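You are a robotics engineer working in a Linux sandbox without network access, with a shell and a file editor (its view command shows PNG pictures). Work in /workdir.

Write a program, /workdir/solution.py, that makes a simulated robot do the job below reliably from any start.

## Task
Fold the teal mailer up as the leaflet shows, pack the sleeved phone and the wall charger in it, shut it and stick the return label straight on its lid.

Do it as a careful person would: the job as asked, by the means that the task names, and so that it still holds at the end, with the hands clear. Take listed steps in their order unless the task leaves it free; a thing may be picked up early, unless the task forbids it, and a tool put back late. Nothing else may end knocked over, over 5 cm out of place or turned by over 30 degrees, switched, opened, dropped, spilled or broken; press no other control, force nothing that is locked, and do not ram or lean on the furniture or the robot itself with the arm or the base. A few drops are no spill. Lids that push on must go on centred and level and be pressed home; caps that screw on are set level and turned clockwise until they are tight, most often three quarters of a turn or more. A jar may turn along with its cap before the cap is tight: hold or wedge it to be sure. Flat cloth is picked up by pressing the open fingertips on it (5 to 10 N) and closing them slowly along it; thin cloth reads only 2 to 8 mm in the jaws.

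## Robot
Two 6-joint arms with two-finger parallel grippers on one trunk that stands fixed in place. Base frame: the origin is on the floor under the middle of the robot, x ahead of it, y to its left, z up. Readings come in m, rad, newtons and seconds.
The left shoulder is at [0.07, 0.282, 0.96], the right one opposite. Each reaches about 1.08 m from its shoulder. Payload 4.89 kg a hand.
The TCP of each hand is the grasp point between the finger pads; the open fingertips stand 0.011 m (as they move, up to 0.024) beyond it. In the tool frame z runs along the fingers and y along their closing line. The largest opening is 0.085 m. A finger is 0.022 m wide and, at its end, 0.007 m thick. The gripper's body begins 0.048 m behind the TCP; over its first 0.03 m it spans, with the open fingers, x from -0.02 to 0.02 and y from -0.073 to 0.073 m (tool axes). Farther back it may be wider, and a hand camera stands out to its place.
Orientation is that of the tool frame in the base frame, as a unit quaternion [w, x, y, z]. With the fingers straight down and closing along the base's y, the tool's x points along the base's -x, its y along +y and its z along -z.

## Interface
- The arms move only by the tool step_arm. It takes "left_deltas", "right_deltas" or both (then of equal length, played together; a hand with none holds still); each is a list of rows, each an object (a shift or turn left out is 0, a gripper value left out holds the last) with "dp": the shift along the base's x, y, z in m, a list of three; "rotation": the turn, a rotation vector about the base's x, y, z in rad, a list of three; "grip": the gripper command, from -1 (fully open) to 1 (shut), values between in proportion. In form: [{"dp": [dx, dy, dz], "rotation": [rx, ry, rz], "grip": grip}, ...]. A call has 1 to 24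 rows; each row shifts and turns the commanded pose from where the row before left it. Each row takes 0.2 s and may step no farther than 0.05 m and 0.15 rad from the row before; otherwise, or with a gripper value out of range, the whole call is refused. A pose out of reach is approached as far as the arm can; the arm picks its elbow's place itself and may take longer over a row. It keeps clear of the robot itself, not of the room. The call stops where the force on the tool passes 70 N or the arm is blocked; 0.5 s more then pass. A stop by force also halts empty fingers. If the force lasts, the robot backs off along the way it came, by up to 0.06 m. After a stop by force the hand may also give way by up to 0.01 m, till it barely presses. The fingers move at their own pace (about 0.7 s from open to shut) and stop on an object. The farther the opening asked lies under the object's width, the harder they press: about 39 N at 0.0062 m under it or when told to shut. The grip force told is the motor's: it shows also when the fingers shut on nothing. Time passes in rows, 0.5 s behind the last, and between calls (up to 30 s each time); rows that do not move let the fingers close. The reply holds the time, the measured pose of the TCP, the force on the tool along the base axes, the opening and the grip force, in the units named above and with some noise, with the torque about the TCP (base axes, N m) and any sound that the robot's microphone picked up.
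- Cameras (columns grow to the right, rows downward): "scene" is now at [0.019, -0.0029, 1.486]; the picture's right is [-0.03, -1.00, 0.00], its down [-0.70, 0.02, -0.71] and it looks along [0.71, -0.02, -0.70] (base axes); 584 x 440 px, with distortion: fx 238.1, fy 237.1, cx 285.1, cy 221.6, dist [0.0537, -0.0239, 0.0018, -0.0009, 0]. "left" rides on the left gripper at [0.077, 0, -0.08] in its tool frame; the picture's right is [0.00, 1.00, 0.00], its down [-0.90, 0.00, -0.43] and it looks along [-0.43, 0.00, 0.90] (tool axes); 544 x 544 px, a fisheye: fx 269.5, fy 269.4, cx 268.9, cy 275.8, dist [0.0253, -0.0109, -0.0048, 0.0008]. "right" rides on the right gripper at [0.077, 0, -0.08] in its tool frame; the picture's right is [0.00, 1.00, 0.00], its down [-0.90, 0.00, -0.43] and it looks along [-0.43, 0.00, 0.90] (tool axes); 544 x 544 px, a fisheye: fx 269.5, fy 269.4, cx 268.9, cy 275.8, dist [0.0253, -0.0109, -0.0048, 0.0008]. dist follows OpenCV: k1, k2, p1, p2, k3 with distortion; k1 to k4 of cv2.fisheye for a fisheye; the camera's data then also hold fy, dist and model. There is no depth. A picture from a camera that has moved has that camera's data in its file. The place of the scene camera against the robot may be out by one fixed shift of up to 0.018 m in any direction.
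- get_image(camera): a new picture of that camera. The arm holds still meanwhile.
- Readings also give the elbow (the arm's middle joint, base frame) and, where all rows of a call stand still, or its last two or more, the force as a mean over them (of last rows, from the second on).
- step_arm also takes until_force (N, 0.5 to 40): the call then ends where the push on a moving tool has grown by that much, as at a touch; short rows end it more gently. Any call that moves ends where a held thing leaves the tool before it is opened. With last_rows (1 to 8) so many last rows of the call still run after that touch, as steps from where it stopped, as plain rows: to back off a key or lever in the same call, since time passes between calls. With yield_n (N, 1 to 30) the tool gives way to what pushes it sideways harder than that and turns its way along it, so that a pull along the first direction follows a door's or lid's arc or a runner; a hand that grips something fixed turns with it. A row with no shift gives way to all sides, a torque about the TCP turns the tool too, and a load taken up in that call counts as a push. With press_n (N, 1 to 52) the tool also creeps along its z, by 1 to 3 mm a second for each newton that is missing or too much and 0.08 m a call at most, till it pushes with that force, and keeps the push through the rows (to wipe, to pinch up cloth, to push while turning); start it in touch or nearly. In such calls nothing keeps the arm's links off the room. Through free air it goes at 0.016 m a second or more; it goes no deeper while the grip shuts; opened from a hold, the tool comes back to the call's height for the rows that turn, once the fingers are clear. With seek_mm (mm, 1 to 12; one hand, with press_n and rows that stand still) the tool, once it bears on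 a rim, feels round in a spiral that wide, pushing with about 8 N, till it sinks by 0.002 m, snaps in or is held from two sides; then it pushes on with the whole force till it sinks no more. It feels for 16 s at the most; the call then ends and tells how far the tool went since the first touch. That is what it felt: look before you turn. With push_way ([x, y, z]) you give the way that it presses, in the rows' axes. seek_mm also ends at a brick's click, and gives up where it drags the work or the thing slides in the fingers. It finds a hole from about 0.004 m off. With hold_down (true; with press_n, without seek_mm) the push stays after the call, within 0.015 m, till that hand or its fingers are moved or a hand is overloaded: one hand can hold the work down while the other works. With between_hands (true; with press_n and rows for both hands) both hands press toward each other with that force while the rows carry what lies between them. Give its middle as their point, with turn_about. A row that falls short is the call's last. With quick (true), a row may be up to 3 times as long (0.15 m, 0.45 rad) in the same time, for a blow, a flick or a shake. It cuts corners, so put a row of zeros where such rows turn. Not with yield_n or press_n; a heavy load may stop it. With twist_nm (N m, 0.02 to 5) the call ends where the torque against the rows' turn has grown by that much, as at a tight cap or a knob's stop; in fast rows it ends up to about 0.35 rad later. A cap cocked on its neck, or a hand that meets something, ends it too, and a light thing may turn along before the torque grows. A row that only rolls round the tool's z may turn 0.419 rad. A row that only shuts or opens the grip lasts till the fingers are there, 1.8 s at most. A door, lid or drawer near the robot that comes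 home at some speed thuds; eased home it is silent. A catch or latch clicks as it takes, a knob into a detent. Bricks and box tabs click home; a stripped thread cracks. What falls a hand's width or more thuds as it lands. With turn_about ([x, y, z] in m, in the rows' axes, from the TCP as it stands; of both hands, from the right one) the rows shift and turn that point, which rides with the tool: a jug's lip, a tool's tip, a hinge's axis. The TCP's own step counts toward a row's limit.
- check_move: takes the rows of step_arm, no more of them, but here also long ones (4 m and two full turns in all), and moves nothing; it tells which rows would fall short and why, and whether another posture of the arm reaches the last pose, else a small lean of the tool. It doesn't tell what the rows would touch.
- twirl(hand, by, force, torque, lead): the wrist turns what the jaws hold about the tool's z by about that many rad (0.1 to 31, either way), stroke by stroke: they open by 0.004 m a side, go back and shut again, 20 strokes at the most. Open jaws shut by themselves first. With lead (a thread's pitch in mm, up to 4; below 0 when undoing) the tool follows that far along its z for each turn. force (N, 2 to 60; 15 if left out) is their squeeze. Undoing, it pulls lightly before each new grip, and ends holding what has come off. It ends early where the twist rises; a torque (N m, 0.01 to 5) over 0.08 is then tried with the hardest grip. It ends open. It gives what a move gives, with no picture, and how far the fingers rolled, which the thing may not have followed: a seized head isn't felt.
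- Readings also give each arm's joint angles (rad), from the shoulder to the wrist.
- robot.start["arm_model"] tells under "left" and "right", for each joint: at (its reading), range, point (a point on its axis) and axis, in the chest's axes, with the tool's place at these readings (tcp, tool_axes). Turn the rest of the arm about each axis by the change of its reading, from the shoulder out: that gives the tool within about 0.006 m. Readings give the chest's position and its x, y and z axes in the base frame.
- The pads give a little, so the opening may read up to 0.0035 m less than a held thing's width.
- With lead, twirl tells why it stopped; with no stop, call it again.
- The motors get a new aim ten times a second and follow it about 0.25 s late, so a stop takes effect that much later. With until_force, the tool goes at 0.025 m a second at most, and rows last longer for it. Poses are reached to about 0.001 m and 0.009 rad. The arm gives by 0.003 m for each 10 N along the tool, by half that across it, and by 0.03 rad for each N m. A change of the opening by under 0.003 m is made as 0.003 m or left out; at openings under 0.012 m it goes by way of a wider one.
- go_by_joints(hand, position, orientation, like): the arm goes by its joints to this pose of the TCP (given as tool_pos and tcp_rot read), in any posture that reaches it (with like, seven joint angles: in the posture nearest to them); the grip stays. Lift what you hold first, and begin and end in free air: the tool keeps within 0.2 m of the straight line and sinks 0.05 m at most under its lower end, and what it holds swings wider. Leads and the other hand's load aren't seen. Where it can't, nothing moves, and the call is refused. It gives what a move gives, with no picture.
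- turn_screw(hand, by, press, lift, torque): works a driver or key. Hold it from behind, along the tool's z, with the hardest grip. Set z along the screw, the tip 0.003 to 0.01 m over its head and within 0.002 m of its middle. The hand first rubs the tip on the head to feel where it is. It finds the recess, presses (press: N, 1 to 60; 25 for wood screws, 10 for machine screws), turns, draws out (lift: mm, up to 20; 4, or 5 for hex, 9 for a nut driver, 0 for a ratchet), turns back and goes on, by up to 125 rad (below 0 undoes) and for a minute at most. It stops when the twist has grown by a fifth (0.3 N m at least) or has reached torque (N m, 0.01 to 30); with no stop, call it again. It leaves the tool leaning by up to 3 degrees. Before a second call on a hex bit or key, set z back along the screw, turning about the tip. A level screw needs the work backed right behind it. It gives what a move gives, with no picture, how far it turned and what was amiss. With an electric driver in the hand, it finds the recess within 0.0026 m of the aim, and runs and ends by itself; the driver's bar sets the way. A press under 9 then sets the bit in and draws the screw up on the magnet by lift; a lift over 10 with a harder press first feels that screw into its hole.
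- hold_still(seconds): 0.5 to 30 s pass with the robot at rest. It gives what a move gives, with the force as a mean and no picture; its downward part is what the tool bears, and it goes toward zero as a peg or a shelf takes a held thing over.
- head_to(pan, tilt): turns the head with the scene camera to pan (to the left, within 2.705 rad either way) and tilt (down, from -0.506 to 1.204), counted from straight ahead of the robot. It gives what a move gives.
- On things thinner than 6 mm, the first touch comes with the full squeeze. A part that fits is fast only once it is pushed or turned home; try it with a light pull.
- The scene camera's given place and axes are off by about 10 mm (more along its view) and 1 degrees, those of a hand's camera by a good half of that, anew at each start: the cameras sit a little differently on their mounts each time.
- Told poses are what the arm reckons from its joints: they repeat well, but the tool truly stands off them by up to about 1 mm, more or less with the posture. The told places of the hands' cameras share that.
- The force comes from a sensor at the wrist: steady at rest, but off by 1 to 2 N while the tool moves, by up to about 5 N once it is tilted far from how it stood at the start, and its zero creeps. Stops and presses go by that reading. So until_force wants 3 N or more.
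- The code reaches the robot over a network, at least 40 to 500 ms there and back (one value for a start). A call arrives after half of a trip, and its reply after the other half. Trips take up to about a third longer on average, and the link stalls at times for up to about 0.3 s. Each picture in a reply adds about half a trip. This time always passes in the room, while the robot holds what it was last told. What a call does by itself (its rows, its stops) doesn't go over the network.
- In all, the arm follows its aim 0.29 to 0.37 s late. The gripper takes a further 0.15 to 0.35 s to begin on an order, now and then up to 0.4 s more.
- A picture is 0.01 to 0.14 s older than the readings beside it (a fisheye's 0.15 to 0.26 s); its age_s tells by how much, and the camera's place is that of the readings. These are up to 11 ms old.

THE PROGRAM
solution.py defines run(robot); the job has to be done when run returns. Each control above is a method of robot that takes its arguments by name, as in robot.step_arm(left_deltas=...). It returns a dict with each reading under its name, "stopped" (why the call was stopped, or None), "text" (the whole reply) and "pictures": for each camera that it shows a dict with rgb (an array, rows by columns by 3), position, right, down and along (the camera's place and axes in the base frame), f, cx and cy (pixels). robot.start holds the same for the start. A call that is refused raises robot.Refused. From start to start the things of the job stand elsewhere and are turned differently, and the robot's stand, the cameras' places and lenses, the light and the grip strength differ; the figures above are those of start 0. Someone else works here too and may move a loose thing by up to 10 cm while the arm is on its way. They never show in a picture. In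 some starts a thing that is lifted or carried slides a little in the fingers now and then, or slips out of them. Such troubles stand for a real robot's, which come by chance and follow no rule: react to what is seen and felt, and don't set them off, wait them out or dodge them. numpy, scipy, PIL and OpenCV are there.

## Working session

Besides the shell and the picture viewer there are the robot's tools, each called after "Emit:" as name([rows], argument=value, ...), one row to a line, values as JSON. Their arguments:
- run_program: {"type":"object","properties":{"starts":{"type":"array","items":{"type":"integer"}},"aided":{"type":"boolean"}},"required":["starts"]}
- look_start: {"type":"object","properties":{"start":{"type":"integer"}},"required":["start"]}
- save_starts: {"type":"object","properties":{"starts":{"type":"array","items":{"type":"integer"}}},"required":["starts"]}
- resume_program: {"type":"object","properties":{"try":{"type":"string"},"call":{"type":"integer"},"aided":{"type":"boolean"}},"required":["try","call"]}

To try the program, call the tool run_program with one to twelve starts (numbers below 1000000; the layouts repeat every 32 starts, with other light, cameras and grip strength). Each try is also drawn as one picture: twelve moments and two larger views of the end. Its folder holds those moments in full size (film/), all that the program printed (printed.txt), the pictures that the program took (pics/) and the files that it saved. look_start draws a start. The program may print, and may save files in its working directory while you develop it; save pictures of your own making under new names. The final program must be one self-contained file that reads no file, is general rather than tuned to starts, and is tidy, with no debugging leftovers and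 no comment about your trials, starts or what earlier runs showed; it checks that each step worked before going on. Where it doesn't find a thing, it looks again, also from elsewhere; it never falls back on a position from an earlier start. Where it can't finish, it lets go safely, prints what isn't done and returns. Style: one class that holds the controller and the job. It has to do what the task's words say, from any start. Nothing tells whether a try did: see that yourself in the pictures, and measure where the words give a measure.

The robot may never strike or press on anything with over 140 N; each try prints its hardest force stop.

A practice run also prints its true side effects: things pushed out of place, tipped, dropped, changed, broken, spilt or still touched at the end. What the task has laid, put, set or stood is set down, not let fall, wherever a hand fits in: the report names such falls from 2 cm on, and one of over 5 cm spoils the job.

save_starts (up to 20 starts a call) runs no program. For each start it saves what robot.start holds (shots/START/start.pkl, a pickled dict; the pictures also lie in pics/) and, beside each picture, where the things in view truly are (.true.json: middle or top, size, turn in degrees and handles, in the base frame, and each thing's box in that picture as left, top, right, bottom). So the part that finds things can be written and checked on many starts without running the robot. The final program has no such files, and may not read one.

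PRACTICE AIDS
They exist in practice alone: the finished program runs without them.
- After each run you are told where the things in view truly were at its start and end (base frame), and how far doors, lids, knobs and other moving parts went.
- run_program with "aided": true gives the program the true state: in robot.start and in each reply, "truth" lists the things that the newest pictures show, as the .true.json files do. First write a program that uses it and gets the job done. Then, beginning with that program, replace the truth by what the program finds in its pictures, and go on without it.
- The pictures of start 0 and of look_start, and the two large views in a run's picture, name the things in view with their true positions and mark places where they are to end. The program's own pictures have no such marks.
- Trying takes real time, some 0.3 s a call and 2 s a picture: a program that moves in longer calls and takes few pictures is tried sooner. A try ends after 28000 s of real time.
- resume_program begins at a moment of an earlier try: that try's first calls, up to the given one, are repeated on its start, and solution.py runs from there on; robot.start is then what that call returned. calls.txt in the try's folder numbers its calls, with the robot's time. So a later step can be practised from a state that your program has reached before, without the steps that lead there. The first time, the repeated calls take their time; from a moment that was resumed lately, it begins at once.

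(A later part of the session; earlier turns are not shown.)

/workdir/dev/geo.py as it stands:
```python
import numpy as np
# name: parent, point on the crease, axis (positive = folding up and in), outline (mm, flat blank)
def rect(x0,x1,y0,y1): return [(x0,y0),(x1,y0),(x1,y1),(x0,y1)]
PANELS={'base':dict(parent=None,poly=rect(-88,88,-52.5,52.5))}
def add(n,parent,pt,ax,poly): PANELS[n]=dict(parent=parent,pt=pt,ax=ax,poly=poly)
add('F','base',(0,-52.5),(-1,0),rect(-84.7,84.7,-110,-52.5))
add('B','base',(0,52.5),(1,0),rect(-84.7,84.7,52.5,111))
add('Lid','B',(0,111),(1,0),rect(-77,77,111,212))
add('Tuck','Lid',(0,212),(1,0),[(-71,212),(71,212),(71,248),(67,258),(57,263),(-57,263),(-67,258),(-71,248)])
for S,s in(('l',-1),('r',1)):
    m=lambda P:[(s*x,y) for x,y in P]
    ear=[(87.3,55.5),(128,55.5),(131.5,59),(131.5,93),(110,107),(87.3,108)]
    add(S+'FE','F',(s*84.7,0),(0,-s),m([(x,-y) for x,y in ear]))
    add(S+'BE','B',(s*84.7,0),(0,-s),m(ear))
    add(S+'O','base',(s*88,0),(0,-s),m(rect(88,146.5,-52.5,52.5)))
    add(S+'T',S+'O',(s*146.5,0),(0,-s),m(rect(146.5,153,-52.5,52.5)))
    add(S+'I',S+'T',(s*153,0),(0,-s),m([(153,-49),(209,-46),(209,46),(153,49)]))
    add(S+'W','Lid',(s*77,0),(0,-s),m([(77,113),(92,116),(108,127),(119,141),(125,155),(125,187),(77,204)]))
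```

```bash
cd /workdir; cat src/f_pack.py src/g_label.py src/z_dev.py; cat v/body.py; cat dev/build.py; cat dev/t4.py
```

```text
    # ------------------------------------------------------------------ packing

    def room(self, way, ignore):
        """The least distance between the hand at a waypoint and the things on the table."""
        points = hand_points(way)
        return min(distance_to_thing(thing, points) for name, thing in self.things.items() if name not in ignore)

    def plan_grip(self, name):
        """The grip of the left hand with the most room and the least lean that the arm can reach."""
        thing, best = self.things[name], None
        phone = name == 'phone'
        for quarter in (0, 180) if phone else (0, 90, 180, 270):
            ahead = turn(Z, thing.yaw + quarter)[:, 0]
            width = thing.size[0 if quarter % 180 else 1]
            for lean in (14, 22, 30) if phone else (0, 12, 24, 34, 44):
                for spare in (22, 12):
                    tip = np.array([*thing.top[:2], TABLE + 4 + 11 * sin(lean)]) - 42 * phone * ahead
                    rot, gap = tool(sin(lean) * ahead - cos(lean) * Z, -ahead), min(85.0, width + spare)
                    way = Way(tip - (overhang(width) - overhang(gap)) * rot[:, 2], rot, gap)
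                    room = min(self.room(way._replace(tip=way.tip + rise * Z), [name]) for rise in (0, 20, 40))
                    angles, stretch = posture('left', way.tip - overhang(gap) * rot[:, 2] + 25 * Z, way.rot)
                    score = min(room, 12) + 0.1 * spare - 0.05 * lean - 0.01 * width \
                        - 400 * max(0, stretch - 0.96) - 0.3 * max(0, abs(angles[3]) - 110)
                    if best is None or score > best[0]:
                        best = score, way, ahead, width, room, stretch
        print('grip', name, 'lean %.0f' % np.degrees(np.arccos(-best[1].rot[2, 2])), np.round(best[3:], 2))
        return best[1:4]

    def pack(self, name):
        thing = self.things[name]
        way, ahead, width = self.plan_grip(name)
        self.go('left', [Way(way.tip + 50 * Z - 65 * way.rot[:, 2], way.rot, way.gap)])
        self.snap('hover ' + name, 'left')
        self.go('left', [Way(way.tip + 25 * Z), way._replace(speed=80)])
        self.say('at ' + name)
        self.grip('left', width - 10)
        self.say('gripped')
        taken = np.column_stack([ahead, np.cross(Z, ahead), Z])
        if name == 'phone':
            # The hand cannot follow it down between the walls: the far end is set on the floor first.
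            lie = turn(Y, 14)
            foot = np.array([62.0, -1.0, CARD]) - lie @ [63, 0, 0]
        else:
            lie = turn(Z, 90)
            foot = np.array([0.0, -1.0, CARD + self.things['phone'].size[2]])
        change = self.axes @ lie @ taken.T
        tip = self.world(foot) + change @ (self.aim['left'].tip - [*thing.top[:2], TABLE])
        self.carrying = name
        lifted, beside = self.aim['left'].tip + 55 * Z - 55 * way.rot[:, 2], self.world([-225, -55, 120])
        self.go('left', [Way(self.aim['left'].tip + 20 * Z, speed=80), Way(lifted)], 200)
        self.say('lifted')
        self.go('left', [Way(0.4 * lifted + 0.6 * beside), Way(beside, change @ way.rot), Way(tip + self.axes @ [0, -25, 90])], 200)
        self.snap('held ' + name, 'left', 'right')
        self.go('left', [Way(tip + self.axes @ [0, -6, 55]), Way(tip + 25 * Z), Way(tip + 8 * Z, speed=60)], 200)
        self.say('over the floor')
        self.go('left', [Way(tip - 2 * Z)], 25, touch=4)
        self.say('down')
        self.carrying = None
        self.grip('left', width + 5)
        self.say('let go')
        self.go('left', [Way(tip + 25 * Z, speed=80), Way(tip + self.axes @ [0, -10, 55]), Way(tip + self.axes @ [0, -30, 100]),
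                         Way(tip + self.axes @ [-60, -35, 150]), self.aside('left')])
        self.say('packed')

    # ------------------------------------------------------------------ the label

    def take_label(self):
        """The left hand pinches the end of the label that overhangs its block, and peels it off."""
        label = self.things['label']
        ahead = turn(Z, label.yaw)[:, 1]

        def pinch(y, z, pitch=31, **rest):
            rot = tool(cos(pitch) * ahead - sin(pitch) * Z, np.cross(Z, ahead))
            return Way(label.top + y * ahead + z * Z, rot, **rest)

        self.go('left', [pinch(-90, 70, 36, gap=32)])
        self.snap('hover label', 'left')
        self.go('left', [pinch(-62, 6), pinch(-30, 2, speed=60)])
        self.say('at label')
        self.go('left', [pinch(-30, 6, gap=16, speed=20)])
        self.grip('left', 0)
        self.say('pinched')
        self.go('left', [pinch(-25, 22), pinch(-21, 37), pinch(-21, 70)], 30)
        self.say('peeled')

    def stick_label(self):
        lid = 60.0

        def pinch(y, z, pitch=30, **rest):
            return self.at([20, y, lid + z], tool([0, cos(pitch), -sin(pitch)], -X), **rest)

        def dab(y, z, **rest):
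            return self.at([20, y, lid + z], tool(-Z, -Y), **rest)

        self.go('left', [pinch(-22, 70)], 150)
        self.snap('held label', 'left', 'right')
        self.say('over the lid')
        self.go('left', [pinch(-22, 45, speed=80), pinch(-27, 25), pinch(-30, 9, 28)], 30)
        self.say('laid')
        self.go('right', [self.at([50, 35, 150], tool([-0.25, -0.1, -1], X)), self.at([20, 28, lid + 12])])
        self.go('right', [self.at([20, 28, lid - 3]), Way(wait=0.4)], 30)
        self.say('pinned')
        self.go('left', [pinch(-27, 15, 28, gap=14)._replace(wait=0.8)], 15)
        self.go('left', [pinch(-42, 14, 28), pinch(-58, 13, 28), pinch(-90, 50, speed=100)], 25)
        self.say('out')
        self.move({'left': [self.aside('left')], 'right': [self.at([20, 28, lid + 25], speed=60), dab(28, 20, gap=30)]})
        for y in (28, 0, -28):
            self.go('right', [dab(y, 15), dab(y, 4), dab(y, -6 + y / 20, speed=25), Way(wait=0.8)], 80)
            self.say('dab')
            self.go('right', [dab(y, 15)], 80)
        self.go('right', [dab(-28, 80), self.aside('right')])
        self.say('done')


SHORT={'front wall':'F','back wall':'B','lid':'Lid','tuck flap':'Tuck'}
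for s_,S_ in (('left','l'),('right','r')):
    for a_,b_ in (('front ear','FE'),('back ear','BE'),('outer wall','O'),('wall top','T'),('inner wall','I'),('lid wing','W')): SHORT[s_+' '+a_]=S_+b_
np.set_printoptions(precision=1,suppress=True,linewidth=200)
class Spy:
    def __init__(s,r): s.r=r; s.T={}; s.start=r.start; s.Refused=r.Refused; s.note(r.start); s.n=0
    def note(s,r):
        t=r.get('truth') or []
        s.T.update({x['name']:x for x in (t['things'] if isinstance(t,dict) else t)})
    def __getattr__(s,n):
        f=getattr(s.r,n)
        def g(**kw):
            r=f(**kw); s.note(r); s.n+=1
            if n!='get_image':
                extra=[l for l in r['text'].split('\n') if l and not l.startswith(('stops so','left_','right_','clock','chest','head pan','left joints','right joints'))]
                if extra: print('   >>',' | '.join(e[:170] for e in extra))
            return r
        return g
class Dev(MailerJob):
    def __init__(s,robot):
        s.raw=robot; spy=Spy(robot); s.shown={}
        if 'left_tool_pos' not in spy.start: spy.start=spy.hold_still(seconds=0.5)
        super().__init__(spy); s.T=spy.T; s.frames=[]
        for h in HANDS:
            if s.aim[h].gap<2: s.aim[h]=s.aim[h]._replace(gap=SHUT)
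    def pics(s,*cs):
        if not hasattr(type(s.raw),'report'):
            for c in cs: s.robot.get_image(camera=c)
    def true_things(s):
        T=s.T; g=lambda n,size:Thing(np.array([*T[n]['centre'][:2],0])*1000+Z*(TABLE+size[2]),T[n]['yaw'],np.array(size,float))
        s.things={k:g(n,z) for k,n,z in (('phone','sleeved phone',(126,59,17)),('charger','wall charger',(64,36,22)),('label','return label',(60,85,52.5))) if n in T}
        l=s.things.get('label')
        if l: s.things['block']=Thing(l.top+turn(Z,l.yaw)@[0,17.5,0],l.yaw,np.array([40,66,52.]))
        pad=T.get('orange silicone pad',{'centre':[.707,.423]})['centre']; s.table_front=pad[0]*1000-77; s.table_right=pad[1]*1000-800
    def snap(s,tag,*cs):
        if hasattr(type(s.raw),'report') and not s.raw.pictures: return
        import pickle,copy
        P={c:s.robot.get_image(camera=c)['pictures'][c] for c in cs}
        for p in P.values(): p['png']=cv2.imencode('.png',p.pop('rgb'))[1]
        s.shots=getattr(s,'shots',0)+1
        pickle.dump(dict(tag=tag,pictures=P,truth=copy.deepcopy(s.T),now={k:v for k,v in s.now.items() if k not in('pictures','truth')},last=getattr(s,'last','')),open('shot%02d.pkl'%s.shots,'wb'))
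    def find_blank(s):
        s.move({h:[s.blank_view(h,0)] for h in HANDS}); s.snap('blank','left','right'); s.true_frame(); s.say('blank')
    def find_box(s,folded=None):
        s.snap('box','left','right','scene'); s.true_frame(); s.say('box')
    def survey(s):
        s.true_frame()
        for a,b in((0,1),(2,2),(1,0)):
            s.move({'left':[s.blank_view('left',a)],'right':[s.blank_view('right',b)]}); s.snap('survey','left','right'); s.say('view')
        s.look_things(0); s.true_frame()
    def look_things(s,n):
        s.go('left',[s.things_view(n)]); s.snap('things','left','scene'); s.say('things'); keep=s.table_front,s.table_right; s.true_things()
    def job(j):
        j.survey(); j.lay_ready(); j.fold_walls(); j.fold_rest(); j.finish()
    def finish(j):
        j.look_things(1); j.pack('phone'); j.find_box(); j.look_things(0); j.pack('charger'); j.find_box(); j.shut_lid()
        j.move({'left':j.lift_off('left')+[j.aside('left')],'right':[j.aside('right')]}); j.find_box()
        j.look_things(0); j.take_label(); j.stick_label(); j.find_box()
    def lid_angle(s): return 180-s.T['teal mailer back wall']['now']-s.T['teal mailer lid']['now']
    def true_frame(s):
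        t=s.T['teal mailer']; s.origin=np.array([t['centre'][0]*1000,t['centre'][1]*1000,TABLE]); s.axes=turn(Z,t['yaw'])
        if not hasattr(s,'table_front'): s.true_things()
    def say(s,t=''):
        s.last=t
        a={SHORT[n[12:]]:round(float(x['now'])) for n,x in s.T.items() if n[12:] in SHORT}
        ch=' '.join(f'{k}={v}' for k,v in a.items() if abs(v-s.shown.get(k,0))>=1); s.shown.update(a)
        b=s.T.get('teal mailer'); bx=''
        if b:
            d=s.local(np.array(b['centre'])*1000); dy=wrap(b['yaw']-np.degrees(np.arctan2(s.axes[1,0],s.axes[0,0])))
            bx='box(%.0f %.0f y%.0f t%.0f)'%(d[0],d[1],dy,b['tilt'])
        for n in('sleeved phone','wall charger','return label'):
            x=s.T.get(n)
            if x:
                d=s.local(np.array(x['centre'])*1000); v=(*d,wrap(x['yaw']-s.pose()[2]),x.get('tilt',0))
                if n in s.shown and np.abs(np.array(x['centre'])*1000-s.shown[n]).max()>1.5: bx+=' %s(%.0f %.0f %.0f y%.0f t%.0f)'%(n.split()[1][:5],*v); del s.shown[n]
                s.shown.setdefault(n,np.array(x['centre'])*1000)
        hs=' '.join('%s(%.0f %.0f %.0f)F(%.0f %.0f %.0f)w%.0f'%(h[0],*s.local(s.measured(h).tip),*(s.force(h)@s.axes),s.gap(h)) for h in HANDS)
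        rep=''
        if hasattr(type(s.raw),'report'): rep='\n        '+s.raw.report(); s.frames.append((t,s.raw.d.qpos.copy()))
        print('%5.1f #%d %s: %s %s %s'%(s.now['clock'],s.robot.n,t,ch,bx,hs)+rep)
def run(robot):
    import sys,traceback
    out=sys.stdout; sys.stdout=open('log.txt','w',buffering=1)
    try: Dev(robot).job()
    except Exception: traceback.print_exc(file=sys.stdout); out.write('exception\n')
    sys.stdout=out
"""build.py: solution.py = src/* + the run() body read from stdin (dev runs)"""
import sys,glob
body=sys.stdin.read()
code=''.join(open(f).read() for f in sorted(glob.glob('/workdir/src/*.py')))
open('/workdir/solution.py','w').write(code+'\n\n'+body)
compile(code+'\n\n'+body,'s','exec')
from lt import *
k=int(sys.argv[1]); r,j,ns=make(k)
j.survey(); j.lay_ready(); j.fold_walls(); r.save('/workdir/v/s1_%d.pkl'%k); j.fold_rest(); r.save('/workdir/v/s2_%d.pkl'%k); j.finish()
```

```bash
cd /workdir; cat dev/lt.py; cat dev/vis.py; cat dev/ds.py; cat dev/v1.py; cat dev/v3.py; cat dev/v4.py; wc -l dev/lsim.py
```

```text
import sys,glob; sys.path.insert(0,'/workdir/dev')
from lsim import *
def code(): return ''.join(open(f).read() for f in sorted(glob.glob('/workdir/src/*.py')))
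def make(k=0,y=None,state=None,over=37,**kw):
    ns={}; exec(compile(code(),'sol','exec'),ns)
    box=None
    if y is not None:
        pad=layout(k)['orange silicone pad']['centre']; box=[pad[0]-.077+over/1000,y,-90]
    r=Robot(k,box=box,**kw)
    if state: r.load('/workdir/v/%s.pkl'%state)
    j=ns['Dev'](r); j.true_frame()
    for h in H: j.aim[h]=ns['Way'](r.p[h]*1000+r.R[h][:,2]*ns['overhang'](r.w[h]*1000),r.R[h],r.w[h]*1000)
    return r,j,ns
import glob,sys,time
sys.path.insert(0,'/workdir/dev')
exec(''.join(open(f).read() for f in sorted(glob.glob('/workdir/src/*.py')) if 'z_dev' not in f))
from ds import shots,STARTS
np.set_printoptions(precision=1,suppress=True,linewidth=220)
NAMES={'front':'front wall','back':'back wall','lid':'lid','flap':'tuck flap'}
for h_ in HANDS:
    for a_,b_ in(('front ear','front ear'),('back ear','back ear'),('outer','outer wall'),('top','wall top'),('inner','inner wall'),('wing','lid wing')): NAMES[h_+' '+a_]=h_+' '+b_
def tpose(d,n='teal mailer'):
    t=d['truth'][n]; return np.array([t['centre'][0]*1000,t['centre'][1]*1000,t['yaw']])
def tangles(d): return {k:d['truth'].get('teal mailer '+v,{'now':0})['now'] for k,v in NAMES.items()}
def overlay(view,outlines,colour,reach=3,k=2):
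    im=cv2.resize(np.ascontiguousarray(view.picture['rgb']),None,fx=k,fy=k,interpolation=cv2.INTER_CUBIC)
    seen,n,o=edges(view,outlines,colour,reach); P=np.vstack(outlines)[seen]
    for p,oo in zip(P,o):
        cv2.circle(im,tuple(int(v) for v in np.round(((p+.5)*k-.5)*8)),12,(255,0,0) if not abs(oo)<1.5 else (255,255,0),-1,cv2.LINE_AA,3)
    return im
def sheet(ims,out='/workdir/v/a.png',cols=3,sz=None):
    sz=sz or ims[0].shape[1::-1]; ims=[cv2.resize(i,sz,interpolation=cv2.INTER_AREA) for i in ims]
    while len(ims)%cols: ims.append(ims[0]*0)
    cv2.imwrite(out,np.vstack([np.hstack(ims[k:k+cols]) for k in range(0,len(ims),cols)])[...,::-1])
import pickle,glob,cv2,numpy as np
STARTS=(1,2,4,7,11,12,15,20)
def shots(s,run='043'):
    out=[]
    for f in sorted(glob.glob('/workdir/runs/%s_start%d/shot*.pkl'%(run,s))):
        d=pickle.load(open(f,'rb'))
        for p in d['pictures'].values(): p['rgb']=cv2.imdecode(p['png'],1)
        out.append(d)
    return out
exec(open('/workdir/dev/vis.py').read())
import pickle
M={}
for s in STARTS:
    S=shots(s); t0=time.time()
    views=[View(h,d['pictures'][h],np.zeros(6)) for d in S[:4] for h in HANDS if h in d['pictures']]
    def model(v):
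        for w in views: w.seat(v[3:9] if w.camera=='left' else v[9:15])
        return draw_mailer(views,v[:3],{})
    tp=tpose(S[0])
    v,q=fit(model,[*(tp+[4,-4,2]),*np.zeros(12)],[20,20,10]+[.5,.5,.5,5,5,5]*2,teal,(20,14,8,5,3,2))
    D=model(v); rms=[np.nanmedian(edges(w,o,teal,2)[2]) for w,o in D]; r2=[np.nanmedian(np.abs(edges(w,o,teal,2)[2])) for w,o in D]
    print(s,v[:3]-tp,v[3:9],v[9:],'q%.2f'%q,np.round(rms,2).tolist(),np.round(r2,2).tolist(),'%.1fs'%(time.time()-t0)); M[s]=v
    if s==12: sheet([overlay(w,o,teal)[:700,150:950] for w,o in D[:4]],cols=2)
    for d in S[4:]:
        if d['tag']=='blank':
            vs=[View(h,d['pictures'][h],v[3:9] if h=='left' else v[9:15]) for h in HANDS]
            print('    ',[ (fit(lambda p:draw_mailer(w,p,{}),tpose(d),[10,10,5],teal,(8,4,2))[0]-tpose(d)) for w in (vs[:1],vs[1:])])
pickle.dump(M,open('/workdir/v/mounts.pkl','wb'))
exec(open('/workdir/dev/vis.py').read())
import pickle
M=pickle.load(open('/workdir/v/mounts.pkl','rb'))
rng=np.random.default_rng(0)
CAM=['right','left','LR','right','right','right','LR','left','left','LR','right','LR']
CHK=[['back'],['front'],['left front ear','left back ear'],['right front ear','right back ear'],['right outer'],['back','front'],['right outer','right inner'],['left outer'],['left outer','left inner'],['left wing','lid'],['flap'],['right wing']]
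ims=[]; R={}
for s in STARTS:
    B=[d for d in shots(s) if d['tag']=='box']; v=M[s]
    for k,d in enumerate(B[:12]):
        vs=[View(h,d['pictures'][h],v[3:9] if h=='left' else v[9:15]) for h in HANDS if CAM[k] in(h,'LR')]
        ta=tangles(d); tp=tpose(d); t0=time.time()
        a0={n:a+rng.normal()*(4 if n in CHK[k] else 1.5) for n,a in ta.items()}
        p,a,q=fit_mailer(vs,tp+rng.normal(size=3)*[3,3,1],a0,CHK[k])
        t1=time.time()
        la=[likeliest_angle(vs,p,{**a,n:ta[n]},n)-ta[n] for n in CHK[k]]
        R.setdefault(k,[]).append('%2d %s q%.2f %s scan %s  %.2fs %.2fs'%(s,p-tp,q,np.array([a[n]-ta[n] for n in CHK[k]]),np.array(la),t1-t0,time.time()-t1))
        if s==int(sys.argv[1]): ims.append(overlay(vs[-1],draw_mailer(vs[-1:],p,a)[0][1],teal)[:760,100:1000])
for k in R: print(k,CHK[k]); print('\n'.join(R[k]))
sheet(ims,cols=3,sz=(630,532))
exec(open('/workdir/dev/vis.py').read())
import pickle
M=pickle.load(open('/workdir/v/mounts.pkl','rb'))
TN={'phone':('sleeved phone',-11),'charger':('wall charger',-9),'label':('return label',0)}
ims=[]
for s in STARTS:
    S=shots(s); v=M[s]; pad=S[3]['truth']['orange silicone pad']['centre']; front,right=pad[0]*1000-77,pad[1]*1000-800
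    V=lambda d,h='left':View(h,d['pictures'][h],v[3:9] if h=='left' else v[9:15])
    def test(tag,vs,d,names,near=None):
        o='%2d %-7s'%(s,tag); avoid=[]; t0=time.time()
        for n in names:
            tp=tpose(d,TN[n][0]); tp[:2]+=flat(tp[2])@[TN[n][1],0]
            area=(front+10,front+430,right+20,right+760) if not near else (tp[0]-110,min(tp[0]+110,front+430),tp[1]-110,min(tp[1]+110,right+760))
            if near and n=='charger': q=tpose(d,'return label'); avoid=[Thing(np.array([*q[:2],0]),q[2],np.array([60,85.,0]))]
            p,q=search_thing(vs,LOOKS[n][0],area,avoid); avoid.append(Thing(np.array([*p[:2],0]),p[2],np.array(LOOKS[n][0].size)))
            o+=' | %s %s %.1f q%.2f'%(n,(p-tp)[:2]@flat(tp[2]),(p[2]-tp[2]+90)%180-90,q)
        print(o,'%.1fs'%(time.time()-t0))
    test('survey',[V(S[0]),V(S[1]),V(S[3])],S[3],['phone','label','charger'])
    T=[d for d in S if d['tag']=='things']
    test('things0',[V(T[0])],T[0],['phone','label','charger'])
    test('things1',[V(T[1])],T[1],['phone','label','charger'])
    test('things2',[V(T[2])],T[2],['label','charger'])
    for n in TN:
        d=[d for d in S if d['tag']=='hover '+n][0]; test('hover',[V(d)],d,[n],1)
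201 dev/lsim.py
```

```bash
cd /workdir; diff v/src_v2/e_fold.py src/e_fold.py; ls v/src_v2; ls runs | tail -20; cat runs/043_start20/log.txt | cut -c1-220 | tail -90
```

```text
35c35
<         return self.at([s * 170, -10, 170], tool([-s * 0.55, 0.15, -1], [s, -0.5, 0]), SHUT)
---
>         return self.at(*viewing([0, 25, 75], [-s * 0.77, 0.27, -0.58], [s, -0.7, 0], 310)[:3])
43a44,48
>     def step_back(self, hand, folded=None):
>         """The hand that has folded something goes aside, and the mailer is looked at."""
>         self.go(hand, [self.aside(hand)])
>         self.find_box(folded)
> 
46c51
<         self.find_box()
---
>         self.step_back('right')
48c53
<         self.find_box()
---
>         self.step_back('left')
52c57
<         self.find_box()
---
>         self.step_back('right')
54c59
<         self.find_box()
---
>         self.step_back('right')
55a61
>         self.step_back('right')
57,63d62
<         self.fold_rest()
< 
<     def fold_rest(self):
<         self.find_box()
<         self.fold_flap()
<         self.find_box()
<         self.fold_wing('right')
66c65
<         self.find_box()
---
>         self.step_back('left')
68c67,69
<         self.find_box()
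---
>         self.step_back('left')
> 
>     def fold_rest(self):
70c71,76
<         self.draw_in('right')
---
>         self.change_hands('left')
>         self.fold_flap()
>         self.step_back('right')
>         self.fold_wing('right')
>         self.go('right', [self.aside('right')])
>         self.draw_in('left')
241c247,249
<         self.go('right', [self.at([110, -10, 200]), fork(lid, 0, 85, 70), fork(lid, 0, gap=70)._replace(speed=120)])
---
>         flap = max(0.0, lid - 90)
>         start = fork(lid, flap, gap=70)
>         self.go('right', [Way(start.tip + 70 * Z, start.rot, 70), start._replace(speed=120)])
244c252
<         self.go('right', [fork(lid + t * (155 - lid), t * 112) for t in span(0, 1, 0.1)], 120)
---
>         self.go('right', [fork(lid + t * (158 - lid), flap + t * (118 - flap)) for t in span(0, 1, 0.1)] + [Way(wait=0.6)], 120)
246,247c254,255
<         self.go('right', [fork(155 - t * 32, 112 - t * 52) for t in span(0, 1, 0.25)]
<                 + [fork(123, 60, gap=24)._replace(wait=0.4), fork(123, 60, 80, 24)], 120)
---
>         self.go('right', [fork(158 - t * 32, 118 - t * 58) for t in span(0, 1, 0.25)]
>                 + [fork(126, 60, gap=24)._replace(wait=0.4), fork(126, 60, 80, 24)], 120)
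251,253c259,260
<         """One finger sweeps a wing round till it lies on the lid, so that it springs back to square."""
<         s, lid = SIDE[hand], self.lid_angle()
<         up, ahead = np.array([0, -cos(lid), sin(lid)]), np.array([0, -sin(lid), -cos(lid)])
---
>         """One finger sweeps a wing round till it lies on the lid, and bends the lid back with it."""
>         s, rest = SIDE[hand], self.lid_angle()
255,256c262,265
<         def behind_wing(angle, deeper=0.0):
<             swing, reach = np.interp(angle, [0, 70, 170], [-22, 0, 80]), np.interp(angle, [0, 60, 180], [42, 40, 36])
---
>         def behind_wing(angle, lid):
>             swing, reach = np.interp(angle, [0, 70, 170], [-13, 0, 80]), np.interp(angle, [0, 60, 180], [42, 40, 36])
>             lean = np.interp(angle, [20, 130], [min(lid, 97), min(lid, 112)])
>             up, ahead = np.array([0, -cos(lean), sin(lean)]), np.array([0, -sin(lean), -cos(lean)])
258c267,268
<             point = self.on_lid(lid, s * 77, 54) + reach * (s * cos(angle) * X + sin(angle) * ahead) - deeper * ahead
---
>             ahead = np.array([0, -sin(lid), -cos(lid)])
>             point = self.on_lid(lid, s * 77, 54) + reach * (s * cos(angle) * X + sin(angle) * ahead)
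262,263c272,273
<         first = behind_wing(-25)
<         self.go(hand, [Way(first.tip + self.axes @ [s * 75, -60, 70], first.rot, SHUT), Way(first.tip + self.axes @ [s * 45, 5, 15]), first])
---
>         first = behind_wing(-28, rest)
>         self.go(hand, [Way(first.tip + self.axes @ [s * 75, -50, 70], first.rot, SHUT), Way(first.tip + self.axes @ [s * 45, 5, 15]), first])
265c275,276
<         self.go(hand, [behind_wing(a) for a in span(-25, 175, 15)] + [behind_wing(175, 18)._replace(wait=0.4)], 70)
---
>         self.go(hand, [behind_wing(a, rest) for a in span(-28, 175, 15)]
>                 + [behind_wing(175, lid) for lid in span(rest, 168, 15)] + [Way(wait=0.6)], 70)
267c278,279
<         self.go(hand, [behind_wing(a) for a in span(175, 75, 25)] + [Way(behind_wing(75).tip + self.axes @ [s * 60, -20, 20])], 130)
---
>         self.go(hand, [behind_wing(175, 140)] + [behind_wing(a, 125) for a in span(175, 75, 25)]
>                 + [Way(behind_wing(75, 125).tip + self.axes @ [s * 50, -25, 30])], 130)
271,273c283,289
<         """The holding hand slides the mailer wholly onto the table."""
<         tip = self.measured(holder).tip
<         self.go(holder, [Way(tip - 6 * Z, speed=60), Way(tip - 6 * Z + (self.table_front + 68 - self.origin[0]) * X, speed=60)])
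---
>         """The holding hand slides the mailer wholly onto the table, and into the reach of the left hand."""
>         x, points = self.table_front + 68, self.obstacles()
>         y = np.clip(420 - np.sqrt(880.0 ** 2 - (x - 60) ** 2), self.origin[1], self.origin[1] + 90)
>         while y > self.origin[1] and distance_to(rectangle(x - 55, x + 110, y - 90, y + 90), points).min() < 50:
>             y -= 5
>         tip = self.measured(holder).tip - 7 * Z
>         self.go(holder, [Way(tip), Way(tip + [x, y, TABLE] - self.origin)], 60)
286,287c302
<             pitch = np.interp(lid, [50, 110], [90, 75])
<             rot = tool([-0.25, -cos(pitch), -sin(pitch)], X)
---
>             rot = tool([-np.interp(lid, [50, 110], [0.25, 0.6]), 0, -1], X)
307,309c322,324
<         start = on_back(lid + 12, 92)
<         self.move({'left': self.hold_rim(), 'right': [Way(start.tip + self.axes @ [130, -60, 70], start.rot, SHUT),
<                                                       Way(start.tip + self.axes @ [30, 0, 70]), start]})
---
>         start = on_back(lid, 94)
>         self.move({'left': self.hold_rim(), 'right': [Way(start.tip + self.axes @ [110, -20, 80], start.rot, SHUT),
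>                                                       Way(start.tip + self.axes @ [45, 28, 35]), Way(start.tip + self.axes @ [0, 24, 0])]})
311c326
<         self.go('right', [on_back(a, np.interp(a, [60, 110], [78, 92])) for a in span(lid + 12, 22, 10)] + [Way(wait=1.5)], 90)
---
>         self.go('right', [on_back(a, np.interp(a, [60, 110], [78, 94])) for a in span(lid + 5, 22, 10)] + [Way(wait=1.5)], 90)
315c330
<         self.find_box()
---
>         self.step_back('right')
a_head.py
b_card.py
c_motion.py
d_align.py
e_fold.py
f_pack.py
g_label.py
z_dev.py
031_start0
032_start0
033_start0
034_start0
035_start0
036_start0
037_start0
038_start0
039_start0
040_start0
041_start0
042_start0
043_start1
043_start11
043_start12
043_start15
043_start2
043_start20
043_start4
043_start7
156.7 #65 ears: rFE=90 box(-0 1 y0 t0) l(-21 7 7)F(-4 -4 27)w0 r(150 -18 50)F(-2 0 -1)w0
159.0 #69 box:  box(0 0 y0 t0) l(-21 6 7)F(-3 -3 27)w0 r(132 15 251)F(-2 0 -1)w0
163.6 #70 ready:  box(0 0 y0 t0) l(-21 6 7)F(-3 -3 26)w0 r(235 -42 -24)F(-3 0 -1)w0
168.5 #71 up: rO=83 rT=7 rI=6 box(0 0 y0 t0) l(-21 6 7)F(-3 -4 27)w0 r(99 -6 104)F(-1 -0 -1)w0
173.6 #72 over: rFE=105 rO=92 rT=63 rI=49 rBE=104 B=74 box(0 0 y0 t0) l(-21 6 7)F(-2 -3 27)w0 r(44 -6 53)F(-1 -1 4)w0
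176.2 #73 raised: rFE=90 rT=33 rI=24 rBE=87 box(0 0 y0 t0) l(-21 6 7)F(-3 -4 27)w0 r(190 -18 130)F(-1 -0 -1)w0
179.1 #77 box: rO=50 box(0 0 y0 t0) l(-20 6 7)F(-3 -4 27)w0 r(131 17 251)F(-2 0 -2)w0
184.2 #78 back up: B=89 rW=7 box(0 0 y0 t0) l(-20 6 7)F(-1 -4 27)w0 r(106 64 127)F(-1 1 -1)w0
188.6 #79 front up: F=93 B=84 box(0 0 y0 t0) l(-20 6 7)F(-1 -4 27)w0 r(30 -61 51)F(-1 -6 -2)w0
190.5 #80 upright: F=90 box(0 0 y0 t0) l(-20 6 7)F(-1 -4 27)w0 r(189 -88 120)F(-2 0 -1)w0
192.8 #84 box:  box(0 0 y0 t0) l(-20 6 7)F(-1 -4 27)w0 r(131 16 251)F(-2 0 -1)w0
198.5 #85 raised: rO=90 rT=34 rI=25 rBE=90 rW=6 box(0 0 y0 t0) l(-20 6 7)F(-1 -4 27)w0 r(75 -1 66)F(3 0 -4)w56
   >> stopped in row 13 (right hand): the held thing left the tool; the commanded pose is now the measured one
203.9 #87 half: rT=91 rI=62 box(-0 1 y0 t0) l(-20 6 7)F(-3 -1 25)w0 r(74 -3 17)F(1 2 1)w32
206.5 #88 shut: rT=70 rI=110 box(-0 1 y0 t0) l(-20 6 7)F(-3 -1 25)w0 r(86 -3 19)F(-4 1 -4)w9
208.2 #89 clicked: rT=71 rI=109 box(-0 1 y0 t0) l(-20 6 7)F(-2 1 24)w0 r(86 -4 18)F(3 -5 24)w9
   >> heard: click, click
215.4 #91 pressed: rT=94 rI=86 B=88 box(-0 1 y0 t0) l(-20 6 7)F(-2 1 24)w0 r(82 -4 62)F(-1 -5 25)w0
216.9 #92 locked: rFE=89 rT=93 box(-0 1 y0 t0) l(-20 6 7)F(-3 -1 25)w0 r(85 -11 100)F(-1 0 -1)w0
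220.7 #96 box: rBE=89 box(0 0 y0 t0) l(-132 16 250)F(1 -0 -0)w0 r(132 15 251)F(-2 0 -1)w0
229.2 #98 ready:  box(-0 1 y0 t0) l(-235 -51 -24)F(-0 -0 0)w0 r(20 4 6)F(-0 -6 28)w0
234.2 #99 up: lI=6 lT=7 lO=83 box(-0 1 y0 t0) l(-99 -9 104)F(-1 -0 -0)w0 r(20 4 6)F(-0 -6 28)w0
239.3 #100 over: lI=11 lT=99 lO=90 box(-0 1 y0 t0) l(-44 -9 52)F(1 1 2)w0 r(20 4 6)F(-1 -6 28)w0
241.8 #101 raised: lI=1 box(-0 1 y0 t0) l(-190 -21 130)F(-0 -0 0)w0 r(20 4 6)F(0 -6 28)w0
244.8 #105 box: lO=49 box(0 0 y0 t0) l(-132 13 250)F(-0 0 -1)w0 r(20 3 6)F(-0 -5 28)w0
249.7 #106 raised: lI=2 lT=55 lO=90 box(0 0 y0 t0) l(-74 -3 66)F(-2 1 1)w56 r(20 3 6)F(-0 -3 28)w0
253.9 #107 half: lI=53 lT=99 box(0 0 y0 t0) l(-74 -3 17)F(2 -0 2)w33 r(20 3 6)F(-0 -3 28)w0
256.4 #108 shut: lI=109 lT=71 box(0 0 y0 t0) l(-85 -3 18)F(8 -0 -6)w9 r(20 4 6)F(-0 -3 29)w0
   >> heard: click, click
258.2 #109 clicked: rFE=90 lI=100 lT=80 B=89 box(0 0 y0 t0) l(-85 -2 10)F(1 1 6)w10 r(20 4 6)F(-0 -3 28)w0
265.0 #111 pressed: rFE=89 lI=86 lT=94 box(0 0 y0 t0) l(-82 -3 63)F(-2 -4 26)w0 r(20 4 6)F(-0 -2 27)w0
266.4 #112 locked:  box(0 0 y0 t0) l(-85 -11 100)F(-1 0 -1)w0 r(20 4 6)F(-0 -4 29)w0
269.1 #116 box: lFE=89 box(0 0 y0 t0) l(-132 14 251)F(0 -0 -0)w0 r(20 4 6)F(-3 -3 29)w0
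273.0 #117 behind:  box(0 0 y0 t0) l(-118 82 105)F(-0 1 -1)w0 r(20 4 6)F(-2 -3 29)w0
281.0 #119 wing over: B=86 lW=172 Lid=-84 box(-0 1 y0 t0) l(-49 96 72)F(-1 -2 5)w0 r(20 4 6)F(-0 -3 28)w0
285.2 #120 wing: B=89 lW=99 Lid=-44 box(-0 1 y0 t0) l(-145 30 143)F(0 0 -1)w0 r(20 4 6)F(-1 -2 28)w0
288.1 #124 box: lBE=89 box(0 0 y0 t0) l(-131 14 250)F(0 -0 -1)w0 r(132 13 251)F(-2 0 -1)w0
298.6 #127 forked: lFE=90 B=91 lBE=90 box(-0 1 y0 t0) l(-19 5 7)F(-4 -6 27)w0 r(38 124 151)F(0 -0 0)w6
302.1 #128 flap over: B=90 Lid=-54 box(-0 1 y0 t0) l(-19 6 7)F(-4 -6 27)w0 r(38 126 115)F(-2 1 -1)w6
305.4 #129 flap: rFE=90 Lid=-44 box(-0 1 y0 t0) l(-19 6 7)F(-4 -6 27)w0 r(37 80 215)F(-1 0 -1)w24
308.3 #133 box:  box(0 0 y0 t0) l(-19 5 7)F(-4 -6 27)w0 r(131 13 252)F(-2 0 -1)w0
313.1 #134 behind:  box(0 0 y0 t0) l(-19 5 7)F(-3 -5 27)w0 r(118 110 71)F(-1 -0 -0)w0
320.2 #136 wing over: lFE=89 B=88 rW=172 Lid=-86 box(0 0 y1 t0) l(-19 5 7)F(-3 -4 26)w0 r(49 95 71)F(-2 -0 3)w0
325.2 #137 wing: B=89 rW=96 Lid=-49 box(-0 1 y1 t0) l(-19 5 7)F(-1 -3 27)w0 r(146 31 144)F(-2 -0 -1)w0
329.2 #139 drawn in: B=90 lW=98 Lid=-45 box(-36 51 y2 t0) l(-61 57 7)F(5 -4 15)w0 r(131 14 251)F(-3 0 -1)w0
332.2 #143 box:  box(0 0 y0 t0) l(-96 -34 250)F(-0 -0 -0)w0 r(167 -43 251)F(-2 0 -1)w0
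335.5 #146 things:  box(0 0 y0 t0) l(-224 -18 251)F(-0 -0 0)w0 r(167 -44 251)F(-3 0 -1)w0
grip phone lean 14 [ 59.  162.8   0.7]
340.5 #149 at phone:  box(0 0 y0 t0) l(-241 -12 12)F(-0 0 -0)w81 r(167 -43 250)F(-2 0 -1)w0
342.2 #150 gripped:  box(0 0 y0 t0) l(-240 -10 6)F(0 1 -0)w59 r(166 -43 251)F(-2 0 -1)w0
344.1 #151 lifted:  box(0 0 y0 t0) phone(-225 15 116 y56 t0) l(-248 -20 114)F(-0 0 -1)w59 r(166 -43 250)F(-2 0 -1)w0
350.1 #155 over the floor:  box(0 0 y0 t0) phone(3 -1 34 y0 t14) l(-39 -1 42)F(-0 1 -1)w59 r(167 -43 250)F(-2 0 -1)w0
352.4 #156 down:  box(0 0 y0 t0) phone(3 -2 25 y0 t14) l(-39 -2 33)F(-0 1 -1)w59 r(167 -43 250)F(-2 0 -1)w0
354.4 #157 let go:  box(0 0 y0 t0) phone(-0 -2 11 y0 t0) l(-39 -2 34)F(-0 1 0)w64 r(166 -43 250)F(-2 0 -1)w0
358.7 #158 packed:  box(0 0 y0 t0) l(-132 13 251)F(0 -1 -0)w0 r(166 -43 251)F(-2 0 -1)w0
358.7 #161 box: rFE=89 box(0 0 y0 t0) l(-132 13 251)F(0 -1 -0)w0 r(166 -43 251)F(-2 0 -1)w0
362.1 #164 things: rBE=90 box(0 0 y0 t0) l(-228 98 291)F(-0 -1 -0)w0 r(167 -43 251)F(-2 0 -1)w0
grip charger lean 24 [36.   0.2  0.9]
366.8 #167 at charger:  box(0 0 y0 t0) label(-219 224 51 y-9 t0) l(-305 240 16)F(-1 2 6)w58 r(167 -43 251)F(-2 0 -1)w0
368.5 #168 gripped:  box(0 0 y0 t0) label(-230 226 51 y-9 t13) l(-303 242 12)F(2 0 7)w36 r(167 -43 251)F(-2 0 -1)w0
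370.4 #169 lifted:  box(0 0 y0 t0) charg(-305 219 113 y89 t1) label(-219 224 52 y-9 t0) l(-305 219 114)F(-0 1 -1)w36 r(166 -43 251)F(-2 0 -1)w0
376.5 #173 over the floor:  box(0 0 y0 t0) charg(-1 -1 35 y90 t1) l(-1 -2 36)F(0 0 -0)w36 r(167 -43 250)F(-2 1 -1)w0
   >> stopped in row 2 (left hand): the force on the tool changed by as much as was asked; the commanded pose now lies on the row's line, as far along as the tool got
377.9 #174 down:  box(0 0 y0 t0) charg(-1 -1 31 y90 t1) l(0 -1 33)F(-1 1 1)w36 r(167 -43 250)F(-2 1 -2)w0
379.4 #175 let go:  box(0 0 y0 t0) l(-0 -2 33)F(0 -0 0)w41 r(167 -43 250)F(-2 1 -1)w0
383.5 #176 packed:  box(0 0 y0 t0) l(-133 14 251)F(1 -0 0)w0 r(167 -43 250)F(-2 1 -1)w0
383.5 #179 box:  box(0 0 y0 t0) l(-133 14 251)F(1 -0 0)w0 r(167 -43 250)F(-2 1 -1)w0
388.1 #180 behind: Lid=-62 box(0 0 y0 t0) l(-94 5 59)F(-3 -6 22)w0 r(-0 151 119)F(-1 -0 0)w0
393.2 #181 lid down: Lid=-49 box(0 0 y0 t0) l(-94 5 59)F(-3 -6 22)w0 r(-0 -17 96)F(-0 0 0)w0
395.1 #182 lid free:  box(0 0 y0 t0) l(-93 5 59)F(-3 -6 22)w0 r(-0 34 185)F(-0 -0 -1)w0
397.4 #186 box: lFE=90 box(0 0 y0 t0) l(-93 5 59)F(-4 -6 22)w0 r(132 14 252)F(-2 0 -1)w0
402.8 #187 astride:  box(0 0 y0 t0) l(-93 5 59)F(-3 -5 22)w0 r(-1 -26 117)F(0 -0 0)w52
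405.3 #188 steered:  box(0 0 y0 t0) l(-93 5 59)F(-3 -5 22)w0 r(-1 -23 92)F(-1 1 -1)w34
406.8 #189 entered:  box(0 0 y0 t0) l(-93 5 59)F(-3 -5 22)w0 r(-1 -28 77)F(-2 1 -1)w34
412.3 #190 shut:  box(0 0 y0 t0) l(-93 5 59)F(-2 -5 22)w0 r(-1 -49 48)F(-0 -0 -0)w56
414.2 #191 let go:  box(0 0 y0 t0) l(-93 5 59)F(-2 -5 22)w0 r(-1 -50 128)F(-1 -0 -1)w56
418.7 #195 box: lFE=89 box(0 0 y0 t0) l(-132 13 251)F(1 -1 -1)w0 r(132 13 251)F(-2 0 -2)w0
422.2 #198 things: rBE=89 box(0 0 y0 t0) l(-228 98 291)F(-0 1 -0)w0 r(132 13 251)F(-2 0 -2)w0
428.6 #201 at label:  box(0 0 y0 t0) l(-224 193 55)F(-0 -0 -0)w32 r(132 13 251)F(-3 0 -2)w0
431.9 #203 pinched:  box(0 0 y0 t0) label(-219 225 60 y-9 t0) l(-224 194 62)F(1 3 5)w0 r(132 14 252)F(-2 0 -2)w0
435.2 #204 peeled:  box(0 0 y0 t0) label(-218 227 103 y-9 t37) l(-222 202 123)F(-1 1 -1)w0 r(132 14 252)F(-2 1 -2)w0
438.5 #207 over the lid: lFE=90 lW=102 Lid=-47 box(83 -200 y-69 t85) phone(59 -245 -647 y80 t111) charg(55 -250 -703 y-7 t114) label(21 3 112 y0 t35) l(20 -23 130)F(-1 0 -0)w0 r(132 14 252)F(-3 0 -1)w0
441.9 #208 laid:  box(75 -196 y-107 t90) phone(42 -385 -732 y102 t180) charg(-31 -282 -729 y-125 t180) label(21 -4 52 y0 t34) l(20 -31 69)F(-1 1 0)w0 r(132 14 252)F(-2 0 -2)w0
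447.0 #210 pinned:  box(75 -196 y-107 t90) l(20 -31 69)F(-0 1 0)w0 r(20 27 58)F(-0 -0 -0)w0
452.4 #212 out:  box(75 -196 y-107 t90) label(21 -82 72 y0 t67) l(20 -91 109)F(0 2 -1)w14 r(20 27 58)F(-0 -0 -0)w0
458.6 #214 dab:  box(75 -196 y-107 t90) label(-100 12 234 y53 t120) l(-132 13 250)F(1 -0 -1)w0 r(20 27 56)F(-0 0 0)w30
462.6 #216 dab:  box(75 -196 y-107 t90) l(-132 13 250)F(1 -0 -1)w1 r(20 -1 54)F(-0 -0 0)w30
466.9 #218 dab:  box(75 -196 y-107 t90) label(-98 8 236 y54 t123) l(-132 13 250)F(0 -0 -1)w1 r(20 -29 53)F(-0 -0 -0)w30
471.5 #220 done:  box(75 -196 y-107 t90) label(-104 24 227 y57 t109) l(-131 13 251)F(1 0 -0)w0 r(131 13 251)F(-3 0 -2)w0
471.5 #223 box:  box(0 0 y0 t90) l(-140 -259 251)F(-1 1 -0)w0 r(-217 -7 251)F(1 -3 -2)w0
```

```bash
cd /workdir; cut -c1-260 dev/lsim.py | sed -n '1,201p' | grep -n -i -E "label|charger|phone|def |block|rgba" | cut -c1-280; cat dev/t5.py
```

```text
14:def fm(a): return ' '.join('%.5f'%x for x in np.ravel(a))
15:def build(L):
17:    def mesh(n,V): meshes.append(f'<mesh name="{n}" vertex="{fm(np.array(V)/1000)}"/>'); return n
18:    def prism(n,poly,z0,z1): return mesh(n,[(x,y,z) for x,y in poly for z in(z0,z1)])
19:    def panel(n,org):
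30:    def hand(h):
45:    def item(n,size,m,c): return f'<body name="{n}" pos="{fm([*L[n][:2],ZT+size[2]/2])}" euler="0 0 {L[n][2]}"><freejoint/><geom name="{n}" type="box" size="{fm(np.array(size)/2)}" mass="{m}" rgba="{c} 1" contype="8" conaffinity="15"/></body>'
49:    <default class="card"><geom density="170" rgba=".2 .55 .55 1" friction="0.35"/></default><default class="g"><geom mass="0.02" rgba=".15 .15 .16 1" friction="0.35"/></default>
51:    <asset>{"".join(meshes)}</asset><worldbody><geom name="table" type="box" pos="{fm([ex+.3,ey+.8,ZT-.015])}" size=".3 .8 .015" rgba=".85 .68 .4 1"/>
52:    <geom name="floor" type="box" pos="0 0 -.1" size="4 4 .1" rgba=".45 .45 .52 1"/>
53:    <geom name="leaflet" type="box" pos="{fm([ex+.4875,ey+.355,.88])}" euler="0 20.5 0" size=".002 .2125 .15" rgba=".95 .95 .95 1"/>
54:    <geom name="block" type="box" pos="{fm([*L['block'][:2],ZT+.026])}" euler="0 0 {L['block'][2]}" size=".02 .033 .026" rgba=".2 .2 .25 1"/>
55:    {bodies}{item('phone',(.126,.059,.017),.2,'.8 .5 .6')}{item('charger',(.064,.036,.022),.05,'.95 .95 .95')}</worldbody>
57:def q_of_w(w): return np.radians(40.06)-np.arcsin((w/2-0.0055)/0.0575)
58:def w_of_q(q): return 2*(0.0055+0.0575*np.sin(np.radians(40.06)-q))
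59:def segdist(a,b,c,d):
65:    def __init__(s,k=0,setf=1.0,box=None,camerr=0,seed=0):
68:        lb=g('return label'); a=np.radians(lb[2]); blk=[lb[0]-np.sin(a)*.0175,lb[1]+np.cos(a)*.0175,lb[2]]
69:        s.L=dict(edge=(pad[0]-.077,pad[1]-.8),box=box or g('teal mailer'),phone=g('sleeved phone'),charger=g('wall charger'),block=blk,label=lb)
80:    def aim(s,h,p,R):
82:    def tick(s,n=1):
102:    def pose(s,h): b=s.d.body(h+'tcp'); return b.xpos.copy(),b.xmat.reshape(3,3).copy()
103:    def force(s,h):
105:    def check(s):
109:            def note(n,v): s.worst[n]=max(s.worst.get(n,-9),v)
116:    def report(s):
119:    def angles(s): return dict(zip(s.names,np.degrees(s.d.qpos[s.qa])))
120:    def truth(s):
122:        for n,b in(('teal mailer','base'),('sleeved phone','phone'),('wall charger','charger')):
124:        out.append(dict(name='return label',centre=[*s.L['label'][:2],.7925],yaw=s.L['label'][2]))
127:    def reply(s,stopped):
135:    def step_arm(s,left_deltas=None,right_deltas=None,until_force=None,quick=False):
160:    def hold_still(s,seconds): s.tick(int(seconds/.02)+5); return s.reply(None)
161:    def render(s,pos,dirs,group=None,maxd=5):
165:        return np.where(gid[:,None]<0,.6,s.m.geom_rgba[gid,:3]*(sh[:,None]+.15))*255,gid,dist
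166:    def get_image(s,camera):
176:    def view(s,az=-60,el=35,dist=.75,size=330,at=None,fov=.36):
181:        dark=s.m.geom_rgba[gid,0]<.16; rgb[dark]*=2.4
183:    def sheet(s,path,frames=None,n=12,cols=4,views=((-35,30),),**kw):
191:    def save(s,path):
193:    def load(s,path):
from lt import *
# kinematic check of the picks for all layouts
for k in range(32):
    ns={}; exec(compile(code(),'sol','exec'),ns)
    j=ns['Dev'].__new__(ns['Dev']); j.T=layout(k); j.true_things(); print(k,end=' ')
    import io,contextlib
    for n in('phone','charger'):
        b=io.StringIO()
        with contextlib.redirect_stdout(b): w=j.plan_grip(n)[0]
        print(b.getvalue().strip()[5:],'roll %.0f'%ns['posture']('left',w.tip,w.rot)[0][3],end=' | ')
    l=j.things['label']; ah=ns['turn']([0,0,1],l.yaw)[:,1]; Z=np.array([0,0,1.]); R=ns['tool'](np.cos(.541)*ah-np.sin(.541)*Z,np.cross(Z,ah))
    q,L,kk=ik('left',(l.top-30*ah+2*Z-24*R[:,2])/1000,R); print('label %.2f w1z %.0f roll %.0f'%(L,kk['w1'][2]*1000,np.degrees(q[5])))
```

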